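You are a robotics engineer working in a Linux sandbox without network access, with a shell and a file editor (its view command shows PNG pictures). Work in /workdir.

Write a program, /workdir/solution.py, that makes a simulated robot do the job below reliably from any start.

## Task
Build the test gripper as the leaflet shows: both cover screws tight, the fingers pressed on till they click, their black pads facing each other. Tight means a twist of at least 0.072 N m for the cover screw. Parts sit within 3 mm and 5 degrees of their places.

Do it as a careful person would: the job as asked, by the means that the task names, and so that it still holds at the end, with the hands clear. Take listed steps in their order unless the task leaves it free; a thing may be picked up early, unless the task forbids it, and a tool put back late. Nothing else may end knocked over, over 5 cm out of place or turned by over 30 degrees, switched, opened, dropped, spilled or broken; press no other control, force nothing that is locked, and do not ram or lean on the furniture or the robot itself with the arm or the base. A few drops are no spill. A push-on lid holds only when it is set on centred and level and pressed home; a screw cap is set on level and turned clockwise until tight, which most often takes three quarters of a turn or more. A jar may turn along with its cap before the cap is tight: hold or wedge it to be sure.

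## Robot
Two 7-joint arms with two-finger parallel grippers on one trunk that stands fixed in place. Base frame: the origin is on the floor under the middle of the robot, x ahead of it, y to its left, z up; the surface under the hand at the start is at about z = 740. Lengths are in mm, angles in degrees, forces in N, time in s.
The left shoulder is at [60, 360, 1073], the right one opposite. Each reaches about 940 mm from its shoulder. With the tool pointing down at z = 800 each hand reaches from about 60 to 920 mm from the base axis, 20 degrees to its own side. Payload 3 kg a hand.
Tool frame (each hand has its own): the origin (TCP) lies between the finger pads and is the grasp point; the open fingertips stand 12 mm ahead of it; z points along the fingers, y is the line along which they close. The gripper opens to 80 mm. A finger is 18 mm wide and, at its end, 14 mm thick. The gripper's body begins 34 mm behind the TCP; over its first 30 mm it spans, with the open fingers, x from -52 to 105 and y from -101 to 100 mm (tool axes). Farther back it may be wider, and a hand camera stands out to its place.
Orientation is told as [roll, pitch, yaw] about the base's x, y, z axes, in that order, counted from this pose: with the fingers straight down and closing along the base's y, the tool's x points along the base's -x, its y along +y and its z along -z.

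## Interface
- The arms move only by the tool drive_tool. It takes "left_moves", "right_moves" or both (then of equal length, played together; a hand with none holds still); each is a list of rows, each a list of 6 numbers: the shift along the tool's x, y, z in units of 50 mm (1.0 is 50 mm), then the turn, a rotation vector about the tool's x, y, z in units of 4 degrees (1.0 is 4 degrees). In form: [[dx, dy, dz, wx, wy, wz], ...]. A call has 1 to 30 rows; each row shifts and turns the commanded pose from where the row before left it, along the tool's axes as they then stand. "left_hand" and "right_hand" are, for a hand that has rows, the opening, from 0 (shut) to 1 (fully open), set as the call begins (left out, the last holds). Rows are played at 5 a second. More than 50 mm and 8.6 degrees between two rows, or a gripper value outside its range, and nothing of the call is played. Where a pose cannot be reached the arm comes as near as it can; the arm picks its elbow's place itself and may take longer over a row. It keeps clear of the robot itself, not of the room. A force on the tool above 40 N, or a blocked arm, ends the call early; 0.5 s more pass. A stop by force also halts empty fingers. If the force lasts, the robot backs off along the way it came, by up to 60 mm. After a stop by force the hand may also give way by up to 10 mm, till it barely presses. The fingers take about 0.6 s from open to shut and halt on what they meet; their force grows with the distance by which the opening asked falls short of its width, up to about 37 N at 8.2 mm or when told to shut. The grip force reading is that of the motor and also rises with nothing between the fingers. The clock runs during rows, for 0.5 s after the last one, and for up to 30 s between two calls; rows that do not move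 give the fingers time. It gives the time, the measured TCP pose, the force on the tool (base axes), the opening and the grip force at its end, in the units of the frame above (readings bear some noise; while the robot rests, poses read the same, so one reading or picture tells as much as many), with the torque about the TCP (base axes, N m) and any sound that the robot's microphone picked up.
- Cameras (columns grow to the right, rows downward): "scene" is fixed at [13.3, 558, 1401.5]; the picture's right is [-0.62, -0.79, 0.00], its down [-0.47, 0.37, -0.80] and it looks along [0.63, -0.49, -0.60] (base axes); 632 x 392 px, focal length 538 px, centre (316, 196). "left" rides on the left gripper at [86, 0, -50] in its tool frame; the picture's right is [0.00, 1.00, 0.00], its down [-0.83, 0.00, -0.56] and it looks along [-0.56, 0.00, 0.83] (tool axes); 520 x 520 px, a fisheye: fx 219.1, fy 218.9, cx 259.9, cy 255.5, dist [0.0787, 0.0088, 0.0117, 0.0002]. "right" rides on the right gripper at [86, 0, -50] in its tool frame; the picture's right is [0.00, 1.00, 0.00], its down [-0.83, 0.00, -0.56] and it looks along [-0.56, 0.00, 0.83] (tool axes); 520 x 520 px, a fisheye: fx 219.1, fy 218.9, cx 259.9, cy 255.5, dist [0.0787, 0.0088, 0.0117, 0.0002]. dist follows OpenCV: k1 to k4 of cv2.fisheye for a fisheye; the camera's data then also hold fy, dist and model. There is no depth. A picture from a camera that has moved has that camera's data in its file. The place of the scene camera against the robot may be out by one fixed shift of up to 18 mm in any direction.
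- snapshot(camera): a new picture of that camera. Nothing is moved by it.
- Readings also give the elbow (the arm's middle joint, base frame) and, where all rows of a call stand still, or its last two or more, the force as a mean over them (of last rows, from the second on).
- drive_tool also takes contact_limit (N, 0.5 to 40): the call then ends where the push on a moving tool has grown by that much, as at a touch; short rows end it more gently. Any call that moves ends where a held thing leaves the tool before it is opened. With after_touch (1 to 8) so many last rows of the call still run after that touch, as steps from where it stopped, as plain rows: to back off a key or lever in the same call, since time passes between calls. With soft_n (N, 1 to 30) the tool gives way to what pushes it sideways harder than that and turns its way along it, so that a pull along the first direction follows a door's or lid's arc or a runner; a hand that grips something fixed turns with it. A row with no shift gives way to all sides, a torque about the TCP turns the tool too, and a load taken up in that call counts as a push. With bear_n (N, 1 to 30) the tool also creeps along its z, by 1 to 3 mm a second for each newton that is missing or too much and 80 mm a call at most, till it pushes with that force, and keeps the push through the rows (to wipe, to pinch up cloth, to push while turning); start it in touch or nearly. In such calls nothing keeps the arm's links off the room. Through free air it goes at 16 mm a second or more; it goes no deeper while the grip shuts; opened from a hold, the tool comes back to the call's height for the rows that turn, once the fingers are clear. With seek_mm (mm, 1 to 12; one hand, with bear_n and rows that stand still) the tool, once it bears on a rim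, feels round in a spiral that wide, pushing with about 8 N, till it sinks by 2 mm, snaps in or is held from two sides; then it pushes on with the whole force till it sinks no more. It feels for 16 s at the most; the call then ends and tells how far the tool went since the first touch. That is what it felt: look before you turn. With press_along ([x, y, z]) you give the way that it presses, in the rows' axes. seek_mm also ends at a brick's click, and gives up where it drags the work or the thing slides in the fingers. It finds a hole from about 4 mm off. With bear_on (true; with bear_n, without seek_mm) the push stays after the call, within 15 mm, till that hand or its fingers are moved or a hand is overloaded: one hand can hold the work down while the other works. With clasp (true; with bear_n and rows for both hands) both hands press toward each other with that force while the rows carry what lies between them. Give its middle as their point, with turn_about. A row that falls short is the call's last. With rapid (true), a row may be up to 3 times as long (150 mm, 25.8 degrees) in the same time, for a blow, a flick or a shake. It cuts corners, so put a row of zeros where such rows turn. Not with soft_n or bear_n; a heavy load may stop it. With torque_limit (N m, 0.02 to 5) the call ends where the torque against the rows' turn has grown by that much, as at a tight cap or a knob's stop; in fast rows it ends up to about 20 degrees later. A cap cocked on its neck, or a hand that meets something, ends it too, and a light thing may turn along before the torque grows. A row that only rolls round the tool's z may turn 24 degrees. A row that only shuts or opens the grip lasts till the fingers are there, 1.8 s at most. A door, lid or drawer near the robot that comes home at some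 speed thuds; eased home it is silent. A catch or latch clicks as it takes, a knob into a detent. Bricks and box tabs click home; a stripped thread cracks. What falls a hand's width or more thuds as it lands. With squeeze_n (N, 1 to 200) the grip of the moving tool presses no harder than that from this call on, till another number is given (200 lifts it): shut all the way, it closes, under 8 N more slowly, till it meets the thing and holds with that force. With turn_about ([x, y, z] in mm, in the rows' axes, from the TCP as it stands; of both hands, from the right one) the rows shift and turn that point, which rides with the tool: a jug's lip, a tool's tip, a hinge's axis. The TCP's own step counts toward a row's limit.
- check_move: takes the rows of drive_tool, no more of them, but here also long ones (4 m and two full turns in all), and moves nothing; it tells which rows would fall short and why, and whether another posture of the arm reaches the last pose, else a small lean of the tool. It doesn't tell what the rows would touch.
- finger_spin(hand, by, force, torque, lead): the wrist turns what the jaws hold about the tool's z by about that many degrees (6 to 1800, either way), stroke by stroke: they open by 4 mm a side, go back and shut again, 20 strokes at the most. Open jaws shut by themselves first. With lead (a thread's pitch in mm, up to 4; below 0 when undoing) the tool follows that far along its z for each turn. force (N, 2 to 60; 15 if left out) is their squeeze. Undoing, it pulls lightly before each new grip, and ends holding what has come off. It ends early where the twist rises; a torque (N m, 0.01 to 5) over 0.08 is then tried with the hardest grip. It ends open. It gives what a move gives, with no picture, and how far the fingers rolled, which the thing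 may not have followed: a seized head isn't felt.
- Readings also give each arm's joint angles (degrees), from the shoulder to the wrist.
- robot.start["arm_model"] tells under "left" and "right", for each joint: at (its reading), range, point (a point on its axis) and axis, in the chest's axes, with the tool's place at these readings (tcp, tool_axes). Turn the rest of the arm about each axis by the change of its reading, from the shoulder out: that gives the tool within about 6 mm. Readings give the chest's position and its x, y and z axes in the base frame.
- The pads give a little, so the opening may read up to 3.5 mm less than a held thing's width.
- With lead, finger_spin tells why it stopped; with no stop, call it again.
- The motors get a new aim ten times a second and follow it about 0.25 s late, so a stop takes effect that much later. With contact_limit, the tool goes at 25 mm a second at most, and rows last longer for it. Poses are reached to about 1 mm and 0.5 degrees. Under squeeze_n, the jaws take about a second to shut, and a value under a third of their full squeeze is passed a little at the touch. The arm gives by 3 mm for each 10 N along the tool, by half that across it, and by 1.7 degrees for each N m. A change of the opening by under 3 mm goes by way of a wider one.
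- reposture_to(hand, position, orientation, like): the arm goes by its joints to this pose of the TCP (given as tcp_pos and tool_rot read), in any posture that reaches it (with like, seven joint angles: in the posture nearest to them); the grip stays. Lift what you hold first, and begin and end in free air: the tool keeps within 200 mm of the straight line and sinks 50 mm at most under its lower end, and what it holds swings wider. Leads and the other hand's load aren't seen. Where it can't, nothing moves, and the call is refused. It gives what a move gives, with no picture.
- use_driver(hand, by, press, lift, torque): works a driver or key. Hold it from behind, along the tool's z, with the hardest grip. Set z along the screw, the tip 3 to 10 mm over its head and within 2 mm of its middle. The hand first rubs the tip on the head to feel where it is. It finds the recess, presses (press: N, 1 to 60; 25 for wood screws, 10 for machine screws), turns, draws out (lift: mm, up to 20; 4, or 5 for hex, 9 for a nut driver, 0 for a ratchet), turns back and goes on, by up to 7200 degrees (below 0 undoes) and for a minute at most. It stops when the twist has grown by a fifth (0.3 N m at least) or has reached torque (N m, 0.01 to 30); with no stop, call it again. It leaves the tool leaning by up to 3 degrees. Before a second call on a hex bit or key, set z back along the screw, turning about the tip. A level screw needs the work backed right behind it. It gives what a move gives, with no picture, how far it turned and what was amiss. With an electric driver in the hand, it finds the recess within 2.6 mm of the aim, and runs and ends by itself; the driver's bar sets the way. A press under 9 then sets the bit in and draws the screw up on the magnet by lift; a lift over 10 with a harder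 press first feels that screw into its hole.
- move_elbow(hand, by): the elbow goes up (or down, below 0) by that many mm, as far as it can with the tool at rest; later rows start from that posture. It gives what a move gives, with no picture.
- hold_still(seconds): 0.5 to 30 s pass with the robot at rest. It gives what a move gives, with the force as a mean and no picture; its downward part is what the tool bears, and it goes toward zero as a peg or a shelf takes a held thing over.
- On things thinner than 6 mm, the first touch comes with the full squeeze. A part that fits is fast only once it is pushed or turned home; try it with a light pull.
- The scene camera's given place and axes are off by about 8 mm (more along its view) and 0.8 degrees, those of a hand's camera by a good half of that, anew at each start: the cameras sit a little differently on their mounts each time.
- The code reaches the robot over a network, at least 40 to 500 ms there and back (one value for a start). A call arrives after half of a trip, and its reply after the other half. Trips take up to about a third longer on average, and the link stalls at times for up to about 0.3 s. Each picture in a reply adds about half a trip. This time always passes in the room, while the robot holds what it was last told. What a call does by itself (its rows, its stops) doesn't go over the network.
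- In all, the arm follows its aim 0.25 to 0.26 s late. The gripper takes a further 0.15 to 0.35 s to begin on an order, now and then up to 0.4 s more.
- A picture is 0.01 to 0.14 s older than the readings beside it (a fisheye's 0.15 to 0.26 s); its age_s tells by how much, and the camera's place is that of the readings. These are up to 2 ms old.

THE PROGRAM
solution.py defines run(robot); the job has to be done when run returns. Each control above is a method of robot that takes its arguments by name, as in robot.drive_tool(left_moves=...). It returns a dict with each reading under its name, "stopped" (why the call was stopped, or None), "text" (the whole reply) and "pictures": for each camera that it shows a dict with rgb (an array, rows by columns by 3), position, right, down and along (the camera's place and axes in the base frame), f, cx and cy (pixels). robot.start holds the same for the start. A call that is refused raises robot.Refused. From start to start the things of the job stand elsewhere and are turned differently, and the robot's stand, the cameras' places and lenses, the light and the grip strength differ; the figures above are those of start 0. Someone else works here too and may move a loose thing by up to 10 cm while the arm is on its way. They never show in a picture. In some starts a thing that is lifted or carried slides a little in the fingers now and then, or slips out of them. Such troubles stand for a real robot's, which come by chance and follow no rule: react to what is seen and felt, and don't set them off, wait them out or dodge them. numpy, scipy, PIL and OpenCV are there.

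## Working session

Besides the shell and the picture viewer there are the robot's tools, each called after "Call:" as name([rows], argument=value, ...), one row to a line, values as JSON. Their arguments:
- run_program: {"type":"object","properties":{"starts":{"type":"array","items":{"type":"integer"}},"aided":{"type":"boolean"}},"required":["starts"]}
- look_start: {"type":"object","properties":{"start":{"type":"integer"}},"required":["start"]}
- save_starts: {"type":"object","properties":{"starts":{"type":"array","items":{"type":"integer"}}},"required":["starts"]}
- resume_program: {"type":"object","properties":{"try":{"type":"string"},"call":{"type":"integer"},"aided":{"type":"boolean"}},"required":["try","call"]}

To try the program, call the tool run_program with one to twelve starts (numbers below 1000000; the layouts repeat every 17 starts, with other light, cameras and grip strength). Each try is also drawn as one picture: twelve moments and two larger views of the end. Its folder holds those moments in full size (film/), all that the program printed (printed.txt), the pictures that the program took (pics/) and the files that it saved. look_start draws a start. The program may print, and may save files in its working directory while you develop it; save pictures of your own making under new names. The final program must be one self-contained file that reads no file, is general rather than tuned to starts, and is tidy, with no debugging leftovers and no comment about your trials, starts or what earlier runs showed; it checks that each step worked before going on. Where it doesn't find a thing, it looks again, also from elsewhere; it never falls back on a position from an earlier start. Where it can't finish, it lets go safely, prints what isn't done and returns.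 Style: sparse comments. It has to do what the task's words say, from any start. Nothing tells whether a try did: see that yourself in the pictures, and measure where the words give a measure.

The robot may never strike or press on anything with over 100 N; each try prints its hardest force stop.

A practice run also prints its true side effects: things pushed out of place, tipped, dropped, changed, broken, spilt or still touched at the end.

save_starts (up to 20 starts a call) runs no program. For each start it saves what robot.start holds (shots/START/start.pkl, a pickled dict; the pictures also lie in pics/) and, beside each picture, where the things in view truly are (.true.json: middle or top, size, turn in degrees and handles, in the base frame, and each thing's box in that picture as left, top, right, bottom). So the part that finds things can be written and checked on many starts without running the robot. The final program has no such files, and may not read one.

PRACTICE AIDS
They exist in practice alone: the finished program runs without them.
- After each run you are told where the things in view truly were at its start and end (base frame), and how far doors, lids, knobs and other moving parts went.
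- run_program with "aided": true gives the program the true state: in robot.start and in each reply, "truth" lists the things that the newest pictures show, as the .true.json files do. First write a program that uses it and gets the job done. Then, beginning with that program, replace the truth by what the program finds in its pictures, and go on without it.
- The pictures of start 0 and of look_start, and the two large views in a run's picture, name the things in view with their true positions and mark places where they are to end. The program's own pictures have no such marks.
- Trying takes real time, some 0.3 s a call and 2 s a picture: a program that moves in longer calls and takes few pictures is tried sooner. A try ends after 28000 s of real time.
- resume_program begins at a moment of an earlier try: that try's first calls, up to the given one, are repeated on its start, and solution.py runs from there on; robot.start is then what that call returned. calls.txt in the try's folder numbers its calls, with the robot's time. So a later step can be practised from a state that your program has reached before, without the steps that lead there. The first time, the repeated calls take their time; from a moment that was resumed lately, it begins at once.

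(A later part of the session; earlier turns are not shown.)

```bash
cd /workdir; cat src/a_geom.py src/b_shapes.py src/c_vision.py
```

```text
"""Builds the test gripper: pinion, two racks, cover, two screws, two fingers."""
import functools
import itertools
from collections import namedtuple

import cv2
import numpy as np
from scipy import ndimage
from scipy.spatial import ConvexHull
from scipy.spatial.transform import Rotation

X, Y, Z = np.eye(3)
DOWN = np.diag([-1.0, 1.0, -1.0])
HANDS = ('left', 'right')


class Trouble(Exception):
    """A step did not work out."""


class Mislaid(Trouble):
    """The work has been moved."""


# ---------------------------------------------------------------- geometry

def unit(v):
    return v / (np.linalg.norm(v, axis=-1, keepdims=True) + 1e-12)


def turn(axis, degrees):
    return Rotation.from_rotvec(np.radians(degrees) * np.asarray(axis, float)).as_matrix()


def pose(p=(0, 0, 0), R=None):
    T = np.eye(4)
    T[:3, 3] = p
    if R is not None:
        T[:3, :3] = R
    return T


def inverse(T):
    return pose(-T[:3, :3].T @ T[:3, 3], T[:3, :3].T)


def carry(T, P):
    return np.asarray(P, float) @ T[:3, :3].T + T[:3, 3]


def shifted(T, d):
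    return pose(T[:3, 3] + d, T[:3, :3])


def nudged(T, d):
    return T @ pose(d[:3], Rotation.from_rotvec(d[3:]).as_matrix())


def rotvec(R):
    return Rotation.from_matrix(R).as_rotvec()


def angle(a, b):
    return np.degrees(np.arctan2(np.linalg.norm(np.cross(a, b)), np.dot(a, b)))


def heading(v):
    return np.degrees(np.arctan2(v[1], v[0]))


def apart(A, B):
    """Distance and angle between two poses."""
    return (np.linalg.norm(A[:3, 3] - B[:3, 3]),
            np.degrees(np.linalg.norm(rotvec(A[:3, :3].T @ B[:3, :3]))))


def swing(a, b):
    """The shortest rotation that takes direction a to direction b."""
    axis = np.cross(a, b)
    if np.linalg.norm(axis) < 1e-9:
        axis = np.cross(a, X if abs(a[0]) < 0.9 else Y)
    return turn(unit(axis), angle(a, b))


def thinned(items, most):
    return items[np.linspace(0, len(items) - 1, min(most, len(items))).astype(int)]


def grid(half_x, half_y, step):
    xs, ys = (np.arange(-(half // step), half // step + 1) * step for half in (half_x, half_y))
    return np.stack(np.meshgrid(xs, ys, [0.0], indexing='ij'), -1)[:, :, 0]


def box(x0, x1, y0, y1, z0, z1):
    return np.array(list(itertools.product((x0, x1), (y0, y1), (z0, z1))), float)


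def ring(radius, z, x=0.0, y=0.0, n=24):
    a = np.arange(n) * 2 * np.pi / n
    return np.stack([x + radius * np.cos(a), y + radius * np.sin(a), np.full(n, float(z))], 1)


def lathe(profile, x=0.0, y=0.0, n=24):
    return np.vstack([ring(r, z, x, y, n) for r, z in profile])


class Shape:
    """A union of convex solids, with points sampled along the edges that a camera can see."""

    def __init__(self, solids, marks=(), step=2.0):
        hulls = [ConvexHull(s) for s in solids]
        self.corners = np.vstack(solids)
        planes = [h.equations[np.unique(h.equations.round(4) + 0.0, axis=0, return_index=True)[1]] for h in hulls]
        self.planes = np.vstack(planes)
        self.firsts = np.cumsum([0] + [len(p) for p in planes[:-1]])
        self.middle = (self.corners.min(0) + self.corners.max(0)) / 2
        self.radius = np.linalg.norm(self.corners - self.middle, axis=1).max()
        rows = []
        for h in hulls:
            for i, others in enumerate(h.neighbors):
                for k, j in enumerate(others):
                    na, nb = h.equations[i, :3], h.equations[j, :3]
                    if j > i and na @ nb < 0.9999:
                        a, b = h.points[np.delete(h.simplices[i], k)]
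                        rows += [(p, unit(b - a), na, nb) for p in self.along(a, b, step)]
        rows = np.array(rows)
        rows = rows[self.is_edge(rows)]
        drawn = [(p, unit(b - a), n, n) for loop, n in marks
                 for a, b in zip(loop, np.roll(loop, 1, 0)) for p in self.along(a, b, step)]
        rounded = np.einsum('ij,ij->i', rows[:, 2], rows[:, 3]) > 0.84
        self.rounded = np.r_[rounded, np.zeros(len(drawn), bool)]
        self.points, self.tangents, self.na, self.nb = np.array(list(rows) + drawn).transpose(1, 0, 2)
        self.skin = self.spread(hulls, 3.0 if self.radius < 150 else 10.0)

    @staticmethod
    def along(a, b, step):
        n = max(1, int(np.linalg.norm(b - a) / step))
        return a + (b - a) * (np.arange(n)[:, None] + 0.5) / n

    def is_edge(self, rows):
        a = np.radians(np.arange(36) * 10 + 3)[:, None, None]
        around = np.cos(a) * rows[:, 2] + np.sin(a) * np.cross(rows[:, 1], rows[:, 2])
        filled = (self.distance(rows[:, 0] + 0.1 * around) < 0).sum(0)
        return (filled != 18) & (filled < 33)

    def spread(self, hulls, step):
        out = [self.corners]
        for h in hulls:
            for a, b, c in h.points[h.simplices]:
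                n = int(max(np.linalg.norm(b - a), np.linalg.norm(c - a), np.linalg.norm(c - b)) / step) + 1
                u, v = np.tril_indices(n + 1)
                out.append(a + np.outer(u / n, b - a) + np.outer(v / n, c - b))
        P = np.vstack(out)
        P = P[np.unique(np.floor(P / step), axis=0, return_index=True)[1]]
        return P[self.distance(P) > -0.3]

    def distance(self, P):
        """How far points lie outside (a lower bound); below zero inside."""
        d = P @ self.planes[:, :3].T + self.planes[:, 3]
        return np.maximum.reduceat(d, self.firsts, axis=-1).min(-1)

    def hides(self, P, eye, grow=-0.05):
        """Which points it keeps from being seen."""
        hidden = np.linalg.norm(np.cross(unit(P - eye), self.middle - eye), axis=1) < self.radius + 2 * abs(grow)
        d0 = P[hidden] @ self.planes[:, :3].T + self.planes[:, 3] - grow
        slope = self.planes[:, :3] @ eye + self.planes[:, 3] - grow - d0
        slope[np.abs(slope) < 1e-9] = 1e-9
        t = -d0 / slope
        enter = np.maximum.reduceat(np.where(slope < 0, t, 0), self.firsts, axis=1)
        leave = np.minimum.reduceat(np.where(slope > 0, t, 1), self.firsts, axis=1)
        hidden[hidden] = (np.maximum(enter, 0) < np.minimum(leave, 1)).any(1)
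        return hidden

    def seen_from(self, eye):
        sight = eye - self.points
        fa, fb = np.einsum('ij,ij->i', sight, self.na) > 0, np.einsum('ij,ij->i', sight, self.nb) > 0
        lengthwise = np.abs(np.einsum('ij,ij->i', unit(sight), self.tangents)) > 0.95
        found = np.flatnonzero(np.where(self.rounded, fa != fb, fa | fb) & ~lengthwise)
        return found[~self.hides(self.points[found], eye)]


# ---------------------------------------------------------------- the kit, in mm

def rectangle(x0, x1, y0, y1, z):
    return np.array([(x0, y0, z), (x1, y0, z), (x1, y1, z), (x0, y1, z)], float)


SCREW_X, POST_X, POCKET, BODY_HEIGHT, COVER_THICK = 57.0, 35.0, 12.0, 46.0, 6.0

# Body: the origin is the middle of its top face, x its long way.
BODY_BOXES = [box(-66, 66, -27, 27, -36, -POCKET), box(-66, -46, -27, 27, -POCKET, 0), box(46, 66, -27, 27, -POCKET, 0),
              box(-46, 46, 21.6, 27, -POCKET, 0), box(-46, 46, -27, -21.6, -POCKET, 0),
              box(-49.5, 49.5, -41.5, 41.5, -BODY_HEIGHT, -37), box(-30, 30, -20, 20, -37, -36)]
BODY = Shape(BODY_BOXES, [(ring(2.5, 0, s * SCREW_X, 0, 10), Z) for s in (-1, 1)], step=3.0)

# Cover: the origin is the middle of its underside.
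COVER = Shape(
    [box(-66, 66, s * 8, s * 27, 0, 6) for s in (-1, 1)] + [box(s * 43.5, s * 66, -8, 8, 0, 6) for s in (-1, 1)]
    + [box(-18.5, 18.5, -8, 8, 0, 6)],
    [(ring(r, 6, s * SCREW_X, s * y, 10), Z) for s in (-1, 1) for r, y in ((2.75, 0), (2.2, 18))], step=3.0)

# Rack: the origin is under its post, x runs along its toothed arm.
RACK = Shape(
    [box(-9, 9, -21, 21, 0, 11), box(9, 48, 10, 21, 0, 11),
     np.vstack([box(-5, 5, -7, 7, 11, 32), rectangle(-4, 4, -6, 6, 34)])], step=1.5)

# Finger: the origin is under its socket, x points the way its pad faces.
FINGER = Shape(
    [box(-9.5, 9.5, -11.2, 11.2, 0, 24),
     np.vstack([rectangle(-9.5, 9.5, -9.5, 9.5, 24), rectangle(1.6, 9.5, -9.5, 9.5, 66)]),
     box(9.5, 12, -8.5, 8.5, 40, 64)], step=1.5)

PINION = Shape([lathe([(10.6, 0), (10.6, 11)], n=20)], [(ring(3.15, 11, n=40), Z), (ring(3.15, 0, n=40), -Z)], step=2.0)

# Screw: the origin is its tip.
SCREW = Shape([lathe([(2.3, 0), (2.3, 14)], n=16), lathe([(4.5, 14), (4.5, 16.5), (3.5, 18)], n=16)],
              [(ring(2.1, 18, n=12), Z)], step=1.0)

# Screwdriver: the origin is its tip, z runs up its handle.
DRIVER = Shape(
    [lathe([(0.5, 0), (2.85, 4), (2.85, 101)], n=12), lathe([(8, 101), (12.2, 104), (13.3, 110), (12.5, 125.7)], n=16),
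     lathe([(12.3, 125.7), (15.4, 142), (16.2, 160), (16.5, 193), (15, 199.5), (10.5, 203), (5, 204)], n=16)],
    [(np.array([a, b]), unit((a + b) * (1, 1, 0))) for loop in (ring(2.95, 13.5, n=6), ring(16.6, 187.7, n=16))
     for a, b in zip(loop, np.roll(loop, 1, 0))], step=4.0)

# rests: the sides on which a part can lie, the usual one first. spins: how often it repeats about its z.
# mark: the point of it that stands out in its colour, and reach: how far from there that may seem to be.
# sure: how well close pictures must bear it out.
Kind = namedtuple('Kind', 'shape count colour rests spins mark reach sure')
KINDS = {
    'body': Kind(BODY, 1, 'dark', [-Z], 2, (0, 0, -15), 48, 0.45),
    'cover': Kind(COVER, 1, 'red', [-Z], 2, (0, 0, 3), 32, 0.45),
    'screwdriver': Kind(DRIVER, 1, 'yellow', [(-1, 0, -0.05)], 1, (0, 0, 113), 16, 0.28),
    'finger': Kind(FINGER, 2, 'orange', [-Z, -X, Y, -Y, (1, 0, -0.06), (-1, 0, 0.26)], 1, (0, 0, 16), 21, 0.42),
    'pinion': Kind(PINION, 1, 'yellow', [-Z, -X], 24, (0, 0, 6), 10, 0.45),
    'rack': Kind(RACK, 2, 'steel', [-Z, -X, (0, 0.84, 0.55), Y, -Y, (0.46, 0, 0.89)], 1, (12, 4, 8), 30, 0.42),
    'screw': Kind(SCREW, 2, 'steel', [-Z, (-1, 0, -0.15), Z], 24, (0, 0, 11), 9, 0.25),
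}
TURNED = ('screwdriver', 'pinion', 'screw')

# Board: the origin is the middle of its top. It bears a strip and the cover's two supports.
BOARD_THICK = 10.0
FITTINGS = [box(155, 239, 7, 32, 0, 8), box(162, 170, 60, 130, 0, 8), box(230, 238, 60, 130, 0, 8)]
BOARD_BOXES = [box(-309.3, 309.3, -159.3, 159.3, -BOARD_THICK, 0)] + FITTINGS
LABEL = Shape([box(-296, -184, -151, -135, -1, 0)], step=50.0)
BOARD, FITTED = Shape(BOARD_BOXES, [(rectangle(-296, -184, -151, -135, 0), Z)], step=8.0), Shape(FITTINGS, step=8.0)
TERRACES = {'board': BOARD_BOXES, 'body': BODY_BOXES, 'cover': [box(-66, 66, -27, 27, 0, COVER_THICK)]}

# Leaflet: the origin is the middle of its foot, it leans back along y.
LEAFLET = Shape([np.vstack([rectangle(-210, 210, 0, 0.6, 0), rectangle(-210, 210, 139.4, 140, 262)])], step=10.0)
LEAFLET_STAND = Shape([np.vstack([rectangle(-210, 210, 0, 200, -20), LEAFLET.corners])], step=100.0)

# The robot's own hand, in its tool frame. A jaw's origin is on its pad.
JAW = Shape([box(-8.7, 8.7, 0.3, 14.7, -6.3, 11), box(-10.5, 10.5, 12, 25.5, -34, -22),
             np.vstack([rectangle(-9, 9, 8, 15, -6), rectangle(-10.5, 10.5, 15, 25.5, -22)])], step=20.0)
BROW = Shape([box(-21, 21, -101, 101, -60, -34)], step=40.0)
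PALM = Shape([np.vstack([rectangle(-21, 21, -101, 101, -34), box(-32, 32, -104, 104, -110, -60)]),
              box(-53, -30, -50, 50, -82, -44), box(66, 106, -15, 15, -70, -31), box(30, 70, -6, 6, -90, -50),
              lathe([(50, -100), (62, -150), (62, -290)], n=10)], step=20.0)

# The lines of the open jaws that the hand's own camera sees clearly.
JAW_LINES = [((7.8, 41, 9.7), (7.8, 48.5, 9.7)), ((-8.5, 41, -6.3), (-8.5, 48.5, -6.3)),
             ((8.8, 49.45, -5), (8.8, 49.45, 8.5)), ((8.45, 54.6, -4), (8.45, 54.6, 8.5)),
             ((8, 48.75, -6), (-7, 48.75, -6)), ((8.85, 56.35, -8.1), (10.05, 63.85, -20.1)),
             ((10.35, 65.3, -24), (10.35, 65.3, -32))]
OPEN_JAWS = Shape([box(-1, 1, -1, 1, -200, -199)],
                  [(np.array(ends) * (1, s, 1), X) for ends in JAW_LINES for s in (-1, 1)], step=2.0)


# ---------------------------------------------------------------- pictures

HUES = {'red': 10, 'orange': 53, 'yellow': 76}
SPANS = (6, 5, 4, 3, 2)


class Camera:
    """A camera's nominal mount, and how far it really sits from that."""

    def __init__(self, name, mount):
        self.name, self.mount = name, mount
        self.error, self.grey = np.zeros(6), np.full(3, 130.0)


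class View:
    def __init__(self, picture, camera, tools, gaps):
        self.camera, self.tools, self.gaps = camera, tools, gaps
        self.rgb = picture['rgb']
        self.told = tools.get(camera.name, np.eye(4)) @ camera.mount
        self.focal = np.array([picture['f'], picture.get('fy', picture['f'])])
        self.centre = np.array([picture['cx'], picture['cy']])
        self.fisheye = picture['dist'] if picture.get('model') == 'fisheye' else None
        self.hands = [p for name in HANDS for p in hand_parts(name, gaps[name], BROW if name == camera.name else PALM)]
        self.slopes, self.maps = None, {}

    @property
    def pose(self):
        return nudged(self.told, self.camera.error)

    def bend(self, t):
        k, s = self.fisheye, t * t
        return t * (1 + s * (k[0] + s * (k[1] + s * (k[2] + s * k[3]))))

    def pixels(self, C):
        """Pixels of points given in the camera's own axes."""
        if self.fisheye is None:
            return C[..., :2] / np.maximum(C[..., 2:], 1e-3) * self.focal + self.centre
        r = np.linalg.norm(C[..., :2], axis=-1, keepdims=True) + 1e-9
        return self.bend(np.minimum(np.arctan2(r, C[..., 2:]), 1.6)) * C[..., :2] / r * self.focal + self.centre

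    def project(self, P):
        return self.pixels(carry(inverse(self.pose), P))

    def rays(self, uv):
        """Directions through pixels, in the camera's own axes."""
        xy = (np.asarray(uv, float) - self.centre) / self.focal
        r = np.linalg.norm(xy, axis=-1, keepdims=True) + 1e-12
        if self.fisheye is None:
            t = np.arctan(r)
        else:
            table = np.linspace(0, 1.6, 1601)
            t = np.interp(r, self.bend(table), table)
        return np.concatenate([np.sin(t) * xy / r, np.cos(t)], -1)

    def inside(self, uv, margin=3):
        h, w = self.rgb.shape[:2]
        ok = (uv > margin).all(-1) & (uv < np.array([w, h]) - 1 - margin).all(-1)
        if self.fisheye is not None:
            ok &= np.linalg.norm(uv - self.centre, axis=-1) < 255 - margin
        return ok

    def gradients(self):
        if self.slopes is None:
            image = cv2.GaussianBlur(self.rgb.astype(np.float32), (0, 0), 0.6)
            light = cv2.GaussianBlur(image.mean(2), (0, 0), 4)[..., None]
            self.slopes = [cv2.Scharr(image, -1, i, 1 - i) / 32 * np.sqrt(140 / (light + 20)) for i in (1, 0)]
        return self.slopes

    def sharpness(self, uv, normals):
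        """Strength of an edge across the normals, less that along them."""
        gx, gy = (sample(g, uv) for g in self.gradients())
        nx, ny = normals[..., :1], normals[..., 1:]
        return np.linalg.norm(gx * nx + gy * ny, axis=-1), np.linalg.norm(gy * nx - gx * ny, axis=-1)

    def tensor(self):
        gx, gy = self.gradients()
        return (gx * gx).sum(2), (gx * gy).sum(2), (gy * gy).sum(2)

    def corners(self):
        if 'corners' not in self.maps:
            xx, xy, yy = (cv2.GaussianBlur(t, (0, 0), 2.0) for t in self.tensor())
            least = np.maximum((xx + yy) / 2 - np.hypot((xx - yy) / 2, xy) - 0.05 * (xx + yy), 0)
            self.maps['corners'] = least / (least + 8)
        return self.maps['corners']

    def likeness(self, uv, colour):
        """How much the pixels look like the colour, judged against the grey of the board."""
        shade = np.log((sample(self.rgb, uv) + 6.0) / self.camera.grey)
        a, b = shade[..., 0] - shade[..., 1], shade[..., 1] - shade[..., 2]
        if colour in HUES:
            off = np.abs(np.degrees(np.arctan2(b, a)) - HUES[colour])
            return np.clip(np.hypot(a, b) * 4 - 1, 0, 1) * np.clip((15 - off) / 6, 0, 1)
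        plain = np.clip((0.3 - np.hypot(a, b)) * 7, 0, 1)
        return plain * np.clip(-0.8 - 2.5 * shade.mean(-1), 0, 1) if colour == 'dark' else plain

    def evidence(self, span):
        """For each pixel and each of eight directions, how clear an edge lies within span pixels."""
        if span not in self.maps:
            xx, xy, yy = self.tensor()
            power, way = xx + yy, 0.5 * np.arctan2(2 * xy, xx - yy)
            clarity = power / (power + 25) * power / (cv2.dilate(power, np.ones((3, 3))) + 1e-6)
            clarity *= self.inside(np.indices(power.shape)[::-1].transpose(1, 2, 0), 4)
            disc = cv2.getStructuringElement(cv2.MORPH_ELLIPSE, (2 * span - 1,) * 2)
            layers = np.stack([cv2.dilate(clarity * np.cos(way - k * np.pi / 8) ** 8, disc) for k in range(8)], -1)
            layers = cv2.GaussianBlur(layers, (0, 0), 0.3 + span / 2.5)
            self.maps[span] = (layers - 0.5 * layers.mean(-1, keepdims=True)).astype(np.float16)
        return self.maps[span]


def sample(image, uv):
    flat = np.asarray(uv, np.float32).reshape(-1, 2)
    n = len(flat)
    padded = np.zeros((n // 1024 + 1, 1024, 2), np.float32)
    padded.reshape(-1, 2)[:n] = flat
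    values = cv2.remap(image, padded, None, cv2.INTER_LINEAR)
    return values.reshape((-1,) + image.shape[2:])[:n].reshape(uv.shape[:-1] + image.shape[2:])


class Thing:
    def __init__(self, kind, shape, T, hand=None):
        self.kind, self.shape, self.T, self.hand = kind, shape, T, hand

    @property
    def middle(self):
        return carry(self.T, self.shape.middle)

    @property
    def pivot(self):
        """The point about which it is likeliest to have turned: its middle, or the pads while it is held."""
        return inverse(self.T)[:3, 3] if self.hand else self.shape.middle

    @property
    def fringe(self):
        return {'jaw': 0.8, 'palm': 0.8, 'board': -1.0}.get(self.kind, -0.3)

    def place(self, view):
        """Its pose in the base frame when the picture was taken; T is in the tool frame while a hand holds it."""
        return view.tools[self.hand] @ self.T if self.hand else self.T


def hand_parts(name, gap, palm=PALM):
    jaws = [Thing('jaw', JAW, pose((0, s * gap / 2, 0), turn(Z, 90 - 90 * s)), name) for s in (1, -1)]
    return jaws + [Thing('palm', palm, pose(), name)]


def outline(view, thing, others=()):
    """The thing's edge points that the view shows: their indices, pixels and normals in the picture."""
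    camera = view.pose
    T = inverse(camera) @ thing.place(view)
    shown = thing.shape.seen_from(inverse(T)[:3, 3])
    P = thing.shape.points[shown]
    uv = view.pixels(carry(T, P))
    keep = view.inside(uv)
    for other in [] if thing.shape is OPEN_JAWS else view.hands + list(others):
        if other is not thing and keep.any():
            back = inverse(other.place(view))
            keep &= ~other.shape.hides(carry(back @ thing.place(view), P), carry(back, camera[:3, 3]), other.fringe)
    shown, uv = shown[keep], uv[keep]
    way = unit(view.pixels(carry(T, P[keep] + 0.1 * thing.shape.tangents[shown])) - uv)
    return shown, uv, way[:, ::-1] * (1, -1)


def find_edges(view, uv, normals, span):
    """Offsets along the normals to the likeliest edges within span pixels, and how clear these are."""
    step = 0.5 if span < 8 else 1.0
    offsets = np.arange(-span - step, span + 1.5 * step, step)
    across, along = view.sharpness(uv[:, None] + offsets[:, None] * normals[:, None], normals[:, None])
    mid = across[:, 1:-1]
    peak = (mid > across[:, :-2]) & (mid >= across[:, 2:]) & (mid > 1.5 * along[:, 1:-1])
    merit = peak * mid / (mid + 12) * np.exp(-(offsets[1:-1] / span) ** 2)
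    k = merit.argmax(1)
    a, b, c = (across[np.arange(len(uv)), k + i] for i in range(3))
    found = merit.max(1) > 0
    shift = np.where(found, 0.5 * (a - c) / np.minimum(a - 2 * b + c, -1e-6), 0)
    return offsets[k + 1] + step * shift, found * b ** 2 / (b ** 2 + 25)


def constraints(view, thing, others, span):
    """Edge points of the model, and the planes through the camera in which the picture puts them."""
    shown, uv, normals = outline(view, thing, others)
    if len(shown) < 4:
        return None
    offsets, clarity = find_edges(view, uv, normals, span)
    at = uv + offsets[:, None] * normals
    planes = unit(np.cross(view.rays(at), view.rays(at + normals[:, ::-1] * (1, -1))))
    return thing.shape.points[shown], planes, clarity


def refine(views, things, spans, slack, others=(), cameras=()):
    """Fits the things' poses to the views, and the mounts of the given cameras with them.

    slack is how far a pose may plausibly move: three lengths and three angles, in its parent's axes.
    """
    pairs = list(itertools.product(views, range(len(things))))
    slack = np.broadcast_to(slack, (len(things), 6))
    for camera in cameras:
        if camera.name in HANDS:
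            pairs += [(v, len(things)) for v in views if v.camera is camera and v.gaps[camera.name] > 79]
            things = things + [Thing('jaws', OPEN_JAWS, np.eye(4), camera.name)]
            slack = np.vstack([slack, np.full(6, 1e-3)])
    firsts, pivots = [t.T for t in things], [t.pivot for t in things]
    stiffness = 1 / (slack * np.r_[1, 1, 1, [np.pi / 180] * 3]) ** 2
    n = 6 * (len(things) + len(cameras))
    for span in spans:
        seen = [(v, k, constraints(v, things[k], others, span)) for v, k in pairs]
        for _ in range(2):
            H, g = np.zeros((n, n)), np.zeros(n)
            for view, k, found in seen:
                if found is None:
                    continue
                thing, (P, planes, clarity) = things[k], found
                T = inverse(view.pose) @ thing.place(view)
                C = carry(T, P)
                scale = view.focal[0] / np.linalg.norm(C, axis=1, keepdims=True)
                residual = (C * planes * scale).sum(1)
                R = thing.T[:3, :3]
                across = planes @ T[:3, :3] @ R.T
                J = np.c_[across, np.cross((P - pivots[k]) @ R.T, across)]
                index = 6 * k + np.arange(6)
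                if view.camera in cameras:
                    J = np.c_[J, -planes, -np.cross(C, planes)]
                    index = np.r_[index, 6 * (len(things) + cameras.index(view.camera)) + np.arange(6)]
                J = J * scale
                weight = clarity / (1 + (residual / max(0.6, span / 3)) ** 2) ** 2 / max(1, span / 3) ** 2
                H[np.ix_(index, index)] += J.T @ (J * weight[:, None])
                g[index] += J.T @ (residual * weight)
            drift = [np.r_[carry(t.T, p) - carry(f, p), rotvec(t.T[:3, :3] @ f[:3, :3].T)]
                     for t, f, p in zip(things, firsts, pivots)] + [c.error for c in cameras]
            prior = np.concatenate(list(stiffness) + [1 / np.r_[3, 3, 7, [0.008] * 3] ** 2] * len(cameras))
            steps = -np.linalg.solve(H + np.diag(prior), g + prior * np.concatenate(drift)).reshape(-1, 6)
            for thing, pivot, d in zip(things, pivots, steps):
                R = Rotation.from_rotvec(d[3:]).as_matrix() @ thing.T[:3, :3]
                thing.T = pose(carry(thing.T, pivot) + d[:3] - R @ pivot, R)
            for camera, d in zip(cameras, steps[len(things):]):
                camera.error = camera.error + d


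def match(views, thing, others=()):
    """The share of the thing's visible edges that the views bear out."""
    hits = []
    for view in views:
        shown, uv, normals = outline(view, thing, others)
        if len(shown) >= 4:
            offsets, clarity = find_edges(view, uv, normals, 2)
            hits.append(clarity * np.exp(-(offsets / 1.3) ** 2))
    return float(np.concatenate(hits).mean()) if hits else 0.0


def hunt(views, shape, trials, span, most=60):
    """Tries each pose at each of its offsets; gives the best place of each pose with its score, best first."""
    found = []
    for T, offsets in trials:
        total, count = np.zeros(len(offsets)), 0
        for view in views:
            back = inverse(view.pose)
            shown = thinned(shape.seen_from(inverse(back @ T)[:3, 3]), most)
            P = shape.points[shown]
            C = carry(back @ T, P)
            way = view.pixels(carry(back @ T, P + 0.1 * shape.tangents[shown])) - view.pixels(C)
            layer = np.rint(np.arctan2(-way[:, 0], way[:, 1]) * 8 / np.pi).astype(int) % 8
            uv = np.rint(view.pixels((C + (offsets @ back[:3, :3].T)[:, None]).astype(np.float32))).astype(int)
            u, v = (np.clip(uv[..., i], 0, view.rgb.shape[1 - i] - 1) for i in (0, 1))
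            total += view.evidence(span)[v, u, layer].sum(1, dtype=float)
            count += len(shown)
        found.append((total.max() / max(count, 1), shifted(T, offsets[total.argmax()])))
    return sorted(found, key=lambda item: -item[0])


def follow(views, thing, slack, others, reach, arc=0):
    """Fits the thing anew, also where it has slid or turned a little; tells how well it fits."""
    others = [other for other in others if other is not thing]
    trials = [(thing.T @ pose(R=turn(Z, yaw)), grid(reach, reach, 1.5).reshape(-1, 3)) for yaw in range(-arc, arc + 1, 2)]
    fits = []
    for T in [thing.T] + [T for _, T in hunt(views, thing.shape, trials, 2)[:2]]:
        seen = Thing(thing.kind, thing.shape, T)
        refine(views, [seen], SPANS, slack, others)
        fits.append((match(views, seen, others) - 0.04 * len(fits), seen.T))
    rating, thing.T = max(fits, key=lambda fit: fit[0])
    return rating


def aim_by_jaws(view):
    """Finds roughly where a hand's camera sits from how it sees the open jaws."""
    tool, axes = view.tools[view.camera.name], view.told[:3, :3]
    offsets = (grid(9, 9, 1.5)[:, :, None] + np.arange(-16, 17, 2)[:, None] * Z).reshape(-1, 3)
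    seen = hunt([view], OPEN_JAWS, [(tool, offsets @ axes.T)], 2, 120)[0][1]
    view.camera.error[:3] = (tool - seen)[:3, 3] @ axes
```

```bash
cd /workdir; cat src/d_arm.py src/e_bench.py
```

```text
# ---------------------------------------------------------------- the arms

EMPTY = 1.5


def tool_axes(yaw, lean=Z):
    """Tool axes for a heading, leaning so that the wrist lies along lean from the fingers."""
    return swing(Z, lean) @ turn(Z, yaw) @ DOWN


def yaw_and_lean(R):
    lean = -R[:, 2]
    return heading(-(swing(lean, Z) @ R)[:, 0]), lean


def rotations(axis, angles):
    K = np.cross(np.eye(3), axis)
    return np.eye(3) + np.sin(angles)[:, None, None] * K + (1 - np.cos(angles))[:, None, None] * (K @ K)


class Kinematics:
    def __init__(self, model, chest):
        self.at, self.limits = np.radians(model['at']), np.radians(model['range'])
        self.points, self.axes = carry(chest, model['point']), unit(np.array(model['axis']) @ chest[:3, :3].T)
        self.tool = chest @ pose(model['tcp'], np.array(model['tool_axes']).T)
        self.shoulder = self.points[0]
        self.side = np.sign(self.axes[6, 2])

    def forward(self, q):
        R, p = np.tile(np.eye(3), (len(q), 1, 1)), np.zeros((len(q), 3))
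        points, axes = [], []
        for i in range(7):
            points.append(R @ self.points[i] + p)
            axes.append(R @ self.axes[i])
            R = R @ rotations(self.axes[i], q[:, i] - self.at[i])
            p = points[-1] - R @ self.points[i]
        return R @ self.tool[:3, 3] + p, R @ self.tool[:3, :3], np.stack(points, 1), np.stack(axes, 1)

    def wrist(self, T):
        """The tool's yaw, counted the way round that the last joint can get there."""
        bearing = heading(T[:3, 3] - self.shoulder)
        middle = bearing + self.side * np.degrees(self.limits[6].mean())
        return middle + (yaw_and_lean(T[:3, :3])[0] - middle + 180) % 360 - 180

    def solve(self, poses):
        """Elbow-up joint angles for the poses, and the degrees that they leave to the nearest limit."""
        poses = np.asarray(poses)
        bearing = np.radians([heading(T[:3, 3] - self.shoulder) for T in poses])
        q = np.tile(np.radians([0, 30, 0, 100, 0, 50, 0.0]), (len(poses), 1))
        q[:, 0] = -self.side * bearing
        q[:, 6] = self.side * (np.radians([self.wrist(T) for T in poses]) - bearing)
        for k in range(24):
            p, R, points, axes = self.forward(q)
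            error = np.c_[(poses[:, :3, 3] - p) / 300, rotvec(poses[:, :3, :3] @ R.transpose(0, 2, 1))]
            J = np.concatenate([np.cross(axes, p[:, None] - points) / 300, axes], 2)
            solver = J @ np.linalg.inv(J.transpose(0, 2, 1) @ J + 2e-3 * np.eye(6))
            pull = -0.4 * q * np.eye(7)[2] * (k < 16)
            step = pull + (solver @ (error - (pull[:, None] @ J)[:, 0])[..., None])[..., 0]
            step /= np.maximum(1, np.abs(step).max(1, keepdims=True) / 0.35)
            q = np.clip(q + step, *self.limits.T)
        spare = np.degrees(np.minimum(q - self.limits[:, 0], self.limits[:, 1] - q))
        spare[:, 3] = np.minimum(spare[:, 3], np.degrees(q[:, 3]) - 27)
        return q, np.where(np.linalg.norm(error, axis=1) < 0.01, spare.min(1), -99), points


def line(A, B, step, degrees):
    distance, arc = apart(A, B)
    n = max(1, int(np.ceil(max(distance / step, arc / degrees))))
    way = rotvec(A[:3, :3].T @ B[:3, :3])
    return [pose(A[:3, 3] + (B[:3, 3] - A[:3, 3]) * s, A[:3, :3] @ Rotation.from_rotvec(way * s).as_matrix())
            for s in np.arange(1, n + 1) / n]


def rows_through(poses):
    steps = [inverse(A) @ B for A, B in zip(poses, poses[1:])]
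    return [np.r_[D[:3, 3] / 50, np.degrees(rotvec(D[:3, :3])) / 4].tolist() for D in steps]


class Arm:
    def __init__(self, rig, name):
        self.rig, self.name = rig, name
        start = rig.state
        self.model = Kinematics(start['arm_model'][name], pose(start['chest position'], np.array(start['chest axes']).T))
        self.aim = self.pose
        self.held, self.taken_from = None, None

    def read(self, key):
        return np.array(self.rig.state[f'{self.name}_{key}'], float)

    @property
    def pose(self):
        return pose(self.read('tcp_pos'), Rotation.from_euler('xyz', self.read('tool_rot'), degrees=True).as_matrix() @ DOWN)

    @property
    def gap(self):
        return float(self.read('finger_gap'))

    @property
    def load(self):
        """Where the thing is that it holds."""
        return self.pose @ self.held.T

    def check_grip(self):
        if self.gap < EMPTY:
            raise Trouble(f'the {self.held.kind} has slipped out')

    def bringing(self, T):
        """The tool pose that puts the held thing at T."""
        return T @ inverse(self.held.T)

    def strain(self, poses):
        """How hard the poses are to take: nought if with ease, endless if not at all."""
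        spare = self.model.solve(poses)[1]
        return np.where(spare > 3, np.maximum(25 - spare, 0) / 4, np.inf)

    def play(self, path, gap=None, **options):
        """Drives through the poses; tells whether it got to the last one."""
        if gap is not None:
            options[f'{self.name}_hand'] = float(np.clip(gap / 80, 0, 1))
        for first in range(0, len(path), 30):
            part = path[first:first + 30]
            reply = self.rig.call('drive_tool', **{f'{self.name}_moves': rows_through([self.aim] + part)}, **options)
            distance, arc = apart(self.pose, part[-1])
            astray = distance > 3 or arc > 1.5
            self.aim = self.pose if astray or reply['stopped'] else part[-1]
            if reply['stopped'] or astray and 'out of reach' in reply['text']:
                return False
        return True

    def move(self, T, step=30.0, degrees=8.0, rest=0, **options):
        return self.play(line(self.aim, T, step, degrees) + [T] * rest, **options)

    def shift(self, d, **options):
        return self.move(shifted(self.aim, d), **options)

    def wait(self, rows=1, **options):
        return self.play([self.aim] * rows, **options)

    def feel(self, reach, force):
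        """Presses down and feels round for a hole."""
        self.rig.call('drive_tool', **{f'{self.name}_moves': [[0.0] * 6] * 3}, bear_n=force, seek_mm=reach,
                      press_along=(-self.aim[2, :3]).tolist())
        self.aim = self.pose

    def settle(self, T, within=0.3, tries=5):
        """Brings the measured pose onto T, as the joints stick a little."""
        for attempt in range(tries):
            now = self.pose
            off = np.linalg.norm((now[:3, 3] - T[:3, 3]) * (1, 1, 0.5))
            if off < within * (1 + attempt / 4) and apart(now, T)[1] < 0.3:
                break
            self.aim = now if attempt or apart(now, self.aim)[0] < 0.8 else pose((now + self.aim)[:3, 3] / 2, self.aim[:3, :3])
            self.move(T, step=3.0, degrees=1.0)

    def sweep(self, A, B, step=45.0):
        """Poses from A to B that turn the wrist the way round that it can go."""
        yaws = [self.model.wrist(T) for T in (A, B)]
        leans = [-T[:3, 2] for T in (A, B)]
        arc = np.hypot(yaws[1] - yaws[0], angle(*leans))
        n = max(1, int(np.ceil(max(apart(A, B)[0] / step, arc / 7.5))))
        return [pose(A[:3, 3] * (1 - s) + B[:3, 3] * s,
                     tool_axes(yaws[0] * (1 - s) + yaws[1] * s, unit(leans[0] * (1 - s) + leans[1] * s)))
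                for s in np.arange(1, n + 1) / n]


class Rig:
    """The robot with its last readings and its cameras."""

    def __init__(self, robot):
        self.robot, self.state, self.snaps = robot, robot.start, 0
        self.arms = {name: Arm(self, name) for name in HANDS}
        self.cameras = {}
        for name, picture in robot.start['pictures'].items():
            axes = Rotation.from_matrix(np.stack([picture[k] for k in ('right', 'down', 'along')], 1)).as_matrix()
            carrier = self.arms[name].pose if name in HANDS else np.eye(4)
            self.cameras[name] = Camera(name, inverse(carrier) @ pose(picture['position'], axes))

    def call(self, control, **arguments):
        try:
            self.state = getattr(self.robot, control)(**arguments)
        except self.robot.Refused as refusal:
            raise Trouble(f'{control} was refused: {refusal}') from refusal
        self.snaps += any(line.startswith('heard') and 'snap' in line for line in self.state['text'].splitlines())
        return self.state

    def view(self, name, picture):
        return View(picture, self.cameras[name], {n: a.pose for n, a in self.arms.items()},
                    {n: a.gap for n, a in self.arms.items()})

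    def look(self, *names):
        self.call('hold_still', seconds=0.5)
        return [self.view(name, self.robot.snapshot(camera=name)['pictures'][name]) for name in names]

    def watching(self, name, target, distance, yaw, elevation):
        """The tool pose from which its camera looks at the target, so many degrees below level."""
        mount = self.cameras[name].mount
        R = turn(Z, yaw) @ turn(Y, elevation - 90 + angle(mount[:3, 2], Z)) @ DOWN
        return pose(target - R @ (distance * mount[:3, 2] + mount[:3, 3]), R)


# ---------------------------------------------------------------- what stands on the table

CLEAR, FAINT = 0.55, 0.3
RESTING, LOOSE = (6, 6, 0.5, 0.3, 0.3, 10), (6, 6, 3, 6, 6, 10)


def fit_large(views, kind, shape, places, yaws):
    """The best fit of a large flat-standing thing near any of the places."""
    offsets = grid(60, 60, 12).reshape(-1, 3)
    trials = [(pose(p, turn(Z, yaw)), offsets) for p in places for yaw in yaws]
    things = [Thing(kind, shape, T) for _, T in hunt(views, shape, trials, 5, 100)[:4]]
    for thing in things:
        refine(views, [thing], [10, 7, 5, 3], (30, 30, 3, 0.02, 0.02, 6))
    return max(things, key=lambda thing: match(views, thing))


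def differ(kind, A, B):
    """Whether two poses of a part look different."""
    if np.linalg.norm(carry(A, kind.shape.middle) - carry(B, kind.shape.middle)) > 5:
        return True
    return min(apart(A @ pose(R=turn(Z, 360 * k / kind.spins)), B)[1] for k in range(kind.spins)) > 25


class Bench:
    """The board, the leaflet and the parts found so far; built lists those that make up the work, the body first."""

    def __init__(self, views):
        from_hands = [v for v in views if v.camera.name in HANDS]
        for view in from_hands:
            aim_by_jaws(view)
        places = grid(130, 130, 130).reshape(-1, 3) + (600, -60, 750)
        self.board = fit_large(from_hands, 'board', BOARD, places, range(-108, -71, 3))
        places = carry(self.board.T, grid(130, 0, 130).reshape(-1, 3) + (0, 265, -BOARD_THICK))
        self.leaflet = fit_large(views, 'leaflet', LEAFLET, places, heading(self.board.T[:3, 0]) + np.arange(-16, 17, 4))
        self.parts, self.built, self.ruled_out = [], [], []

    @property
    def level(self):
        return self.board.T[2, 3]

    @property
    def scenery(self):
        return self.parts + [self.board]

    def loose(self, name):
        return [p for p in self.parts if p.kind == name and p not in self.built]

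    def move_work(self, T):
        """Takes the work to stand, level, with its body at T."""
        body, *rest = self.built
        T = pose((*T[:2, 3], self.level + BODY_HEIGHT), turn(Z, heading(T[:3, 0])))
        for part in rest:
            part.T = T @ inverse(body.T) @ part.T
        body.T = T

    def ground(self, P, margin=0.0, work=False):
        """The height of the table, the board or its fittings under the points, or of the work on them."""
        height = np.full(P.shape[:-1], self.level - BOARD_THICK)
        for thing in [self.board] + [p for p in self.built if work and p.kind in TERRACES]:
            Q = carry(inverse(thing.T), P)[..., :2]
            for solid in TERRACES[thing.kind]:
                over = ((Q > solid[0, :2] - margin) & (Q < solid[-1, :2] + margin)).all(-1)
                height[over] = np.maximum(height[over], solid[-1, 2] + thing.T[2, 3])
        return height

    def off_leaflet(self, T, pieces):
        back = inverse(self.leaflet.T) @ T
        return min(LEAFLET_STAND.distance(carry(back @ p.T, p.shape.skin)).min() for p in pieces)

    def off_ground(self, T, pieces):
        points = [carry(T @ p.T, p.shape.skin) for p in pieces]
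        return min((P[:, 2] - self.ground(P, 2.0)).min() for P in points)

    def off_parts(self, T, pieces, parts, enough=40.0):
        """The least distance from the pieces, which ride with a tool at T, to the parts."""
        least = enough
        for piece, part in itertools.product(pieces, parts):
            there = inverse(T @ piece.T) @ part.T
            if piece.shape.distance(carry(there, part.shape.middle)) < part.shape.radius + least:
                least = min(least, piece.shape.distance(carry(there, part.shape.skin)).min())
        return least

    def in_sight(self, eye, thing):
        """The share of the thing that no other part hides."""
        P = carry(thing.T, thinned(thing.shape.skin, 40))
        hidden = np.zeros(len(P), bool)
        for other in self.scenery:
            if other is not thing:
                back = inverse(other.T)
                hidden |= other.shape.hides(carry(back, P), carry(back, eye), other.fringe)
        return 1 - hidden.mean()

    def tune(self, views):
        """Fits the board, the known parts and the cameras to the pictures, and takes each camera's grey."""
        cameras = list({v.camera.name: v.camera for v in views}.values())
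        things = [self.board] + [p for p in self.parts if p.shape.radius > 60]
        slack = [(10, 10, 3, 0.01, 0.01, 2)] + [(3, 3, 2, 2, 2, 3)] * (len(things) - 1)
        refine(views, things, [6, 4, 3, 2], slack, self.parts, cameras)
        refine(views, [self.leaflet], [6, 4, 3], (10, 10, 3, 0.01, 0.01, 3))
        P = carry(self.board.T, grid(290, 140, 20).reshape(-1, 3))
        for camera in cameras:
            seen = [(v, v.project(P)) for v in views if v.camera is camera]
            camera.grey = np.median(np.vstack([sample(v.rgb, uv[v.inside(uv)]) for v, uv in seen]), 0) + 6.0

    def seeds(self, views, kind, known):
        """Spots that look like the kind from all sides and that nothing known accounts for, likeliest first."""
        step, size = 4.0, np.clip(kind.shape.radius / 3.5, 6, 25)
        cells = carry(self.board.T, grid(440, 280, step))
        P = cells.reshape(-1, 3)
        P[:, 2] = self.ground(P) + min(kind.shape.radius / 2.5, 25) + 5
        total, weight = np.zeros(len(P)), np.zeros(len(P))
        for view in views:
            eye, uv = view.pose[:3, 3], view.project(P)
            near = np.flatnonzero(view.inside(uv, 6) & (np.linalg.norm(P - eye, axis=1) < 480))
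            beyond, shown = P[near] + 60 * unit(P[near] - eye), np.ones(len(near), bool)
            for other in view.hands + self.parts + known:
                back = inverse(other.place(view))
                shown &= ~other.shape.hides(carry(back, beyond), carry(back, eye), 1.0 if other.hand else 4.0)
            near = near[shown]
            like = view.likeness(uv[near], kind.colour)
            if kind.colour == 'steel':
                like = like * sample(view.corners(), uv[near])
            closeness = (250 / np.linalg.norm(P[near] - eye, axis=1)) ** 2
            total[near] += closeness * np.sqrt(like)
            weight[near] += closeness
        agreed = ((total / (weight + 0.4)) ** 2).reshape(cells.shape[:2])
        heat = ndimage.gaussian_filter(agreed, size / step) - ndimage.gaussian_filter(agreed, 3 * size / step)
        peaks = np.flatnonzero((heat == ndimage.maximum_filter(heat, int(4 * size / step) + 2)) & (heat > 0.01))
        return P[peaks[np.argsort(-heat.flat[peaks])]]

    def tilts(self, kind, spot, reach):
        """Level, and near a step in the ground also tipped down that step."""
        around = ring(kind.shape.radius * 0.8 + reach / 2, 0)
        downhill = -(around * self.ground(spot + around, work=True)[:, None]).sum(0)
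        drops = (0.5, 1.1) if np.linalg.norm(downhill) > 1 else ()
        slopes = [np.degrees(np.arctan(drop * BOARD_THICK / kind.shape.radius)) for drop in drops]
        return [np.eye(3)] + [turn(unit(np.cross(Z, downhill)), slope) for slope in slopes]

    def trials(self, kind, spot, reach, rests, tilt):
        """The ways in which a part of the kind could rest near the spot."""
        shape = kind.shape
        offsets = grid(reach, reach, np.clip(min(shape.radius, 2 * reach) / 10, 1.2, 4)).reshape(-1, 3)
        even = np.ptp(self.ground(spot + grid(reach + shape.radius, reach + shape.radius, 8), work=True)) == 0
        for rest in rests:
            for yaw in np.arange(0, 360 / kind.spins if abs(rest[2]) == 1 else 360, np.clip(400 / shape.radius, 4, 15)):
                R = tilt @ turn(Z, yaw) @ swing(unit(np.array(rest)), -Z)
                T = pose(spot - R @ kind.mark, R)
                feet = carry(T, shape.skin)
                feet = thinned(feet[feet[:, 2] < feet[:, 2].min() + BOARD_THICK], 60)
                middle, tried = carry(T, shape.middle), offsets[:1 if even else None]
                lifts = self.ground(feet + tried[:, None], -1.2, work=True) - feet[:, 2]
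                bearing = lifts > lifts.max(1, keepdims=True) - 1
                overhang = np.linalg.norm(bearing @ (feet - middle)[:, :2], axis=1) / bearing.sum(1)
                lift = np.where((overhang < 0.4 * shape.radius) | (tilt[2, 2] < 1), lifts.max(1),
                                self.ground(middle + tried, work=True) - feet[:, 2].min())
                yield T, offsets + lift[:, None] * Z

    def rate(self, views, thing, others):
        """How well the part's edges and its colour agree with the pictures, and a screw's glints."""
        P = carry(thing.T, thing.shape.middle + 0.8 * (thinned(thing.shape.skin, 80) - thing.shape.middle))
        tint = np.mean([v.likeness(v.project(P), KINDS[thing.kind].colour).mean() for v in views])
        glints = np.mean([sample(v.corners(), v.project(P)).mean() for v in views]) if thing.kind == 'screw' else 1.0
        return match(views, thing, others) * min(1.0, 0.4 + 1.5 * tint) * min(1.0, glints / 0.85) ** 2

    def locate(self, views, name, spot, reach, skip=None):
        """The part that best explains what the pictures show near the spot, and how well it does."""
        kind = KINDS[name]
        parts = [p for p in self.parts if p is not skip]
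        others = parts + [self.board]
        best = (0.0, None)
        for unusual, rests in enumerate((kind.rests[:1], kind.rests[1:])):
            for tipped, tilt in enumerate(self.tilts(kind, spot, reach)):
                tried = []
                for _, T in hunt(views, kind.shape, self.trials(kind, spot, reach, rests, tilt), 2):
                    if len(tried) < (7 if name == 'screw' else 3) and all(differ(kind, T, other) for other in tried):
                        tried.append(T)
                        thing = Thing(name, kind.shape, T)
                        refine(views, [thing], SPANS, LOOSE if tipped else RESTING, others)
                        if name in TURNED and abs(thing.T[2, 2]) < 0.99:
                            thing.T = thing.T @ pose(R=turn(Z, heading(thing.T[2])))
                        rating = self.rate(views, thing, others) - 0.02 * unusual - 0.04 * bool(tipped)
                        if rating > best[0] and self.off_parts(np.eye(4), [thing], parts) > -2:
                            best = (rating, thing)
            if best[0] > CLEAR:
                break
        return best

    def discover(self, views, thorough=False):
        """Adds the missing parts that the pictures show."""
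        known = [self.leaflet] + [Thing('board', shape, self.board.T) for shape in (FITTED, LABEL) if not thorough]
        for name, kind in KINDS.items():
            missing = kind.count - sum(p.kind == name for p in self.parts)
            found = []
            spots = [spot for spot in (self.seeds(views, kind, known) if missing else ())
                     if all(p.kind != name or np.linalg.norm((p.middle - spot)[:2]) > 10 for p in self.ruled_out)]
            for spot in spots[:4 * missing]:
                clear = [thing for rating, thing in found if rating > CLEAR - 0.1]
                if len(clear) < missing and all(np.linalg.norm(carry(t.T, kind.mark) - spot) > kind.reach for t in clear):
                    found.append(self.locate(self.best_views(views, spot), name, spot, kind.reach))
            for rating, thing in sorted(found, key=lambda item: -item[0]):
                if missing and rating > min(FAINT, kind.sure) and self.off_parts(np.eye(4), [thing], self.parts) > -2:
                    self.parts.append(thing)
                    missing -= 1
            if name == 'screwdriver' and not self.built:
                self.tune(views)

    def best_views(self, views, spot):
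        def handicap(view):
            eye = view.pose[:3, 3]
            P = spot + ring(8, 4, n=6)
            hidden = ~view.inside(view.project(P), 12)
            for other in view.hands + self.scenery:
                back = inverse(other.place(view))
                hidden |= other.shape.hides(carry(back, P), carry(back, eye))
            return np.linalg.norm(eye - spot) + 400 * hidden.mean()
        return sorted(views, key=handicap)[:3]
```

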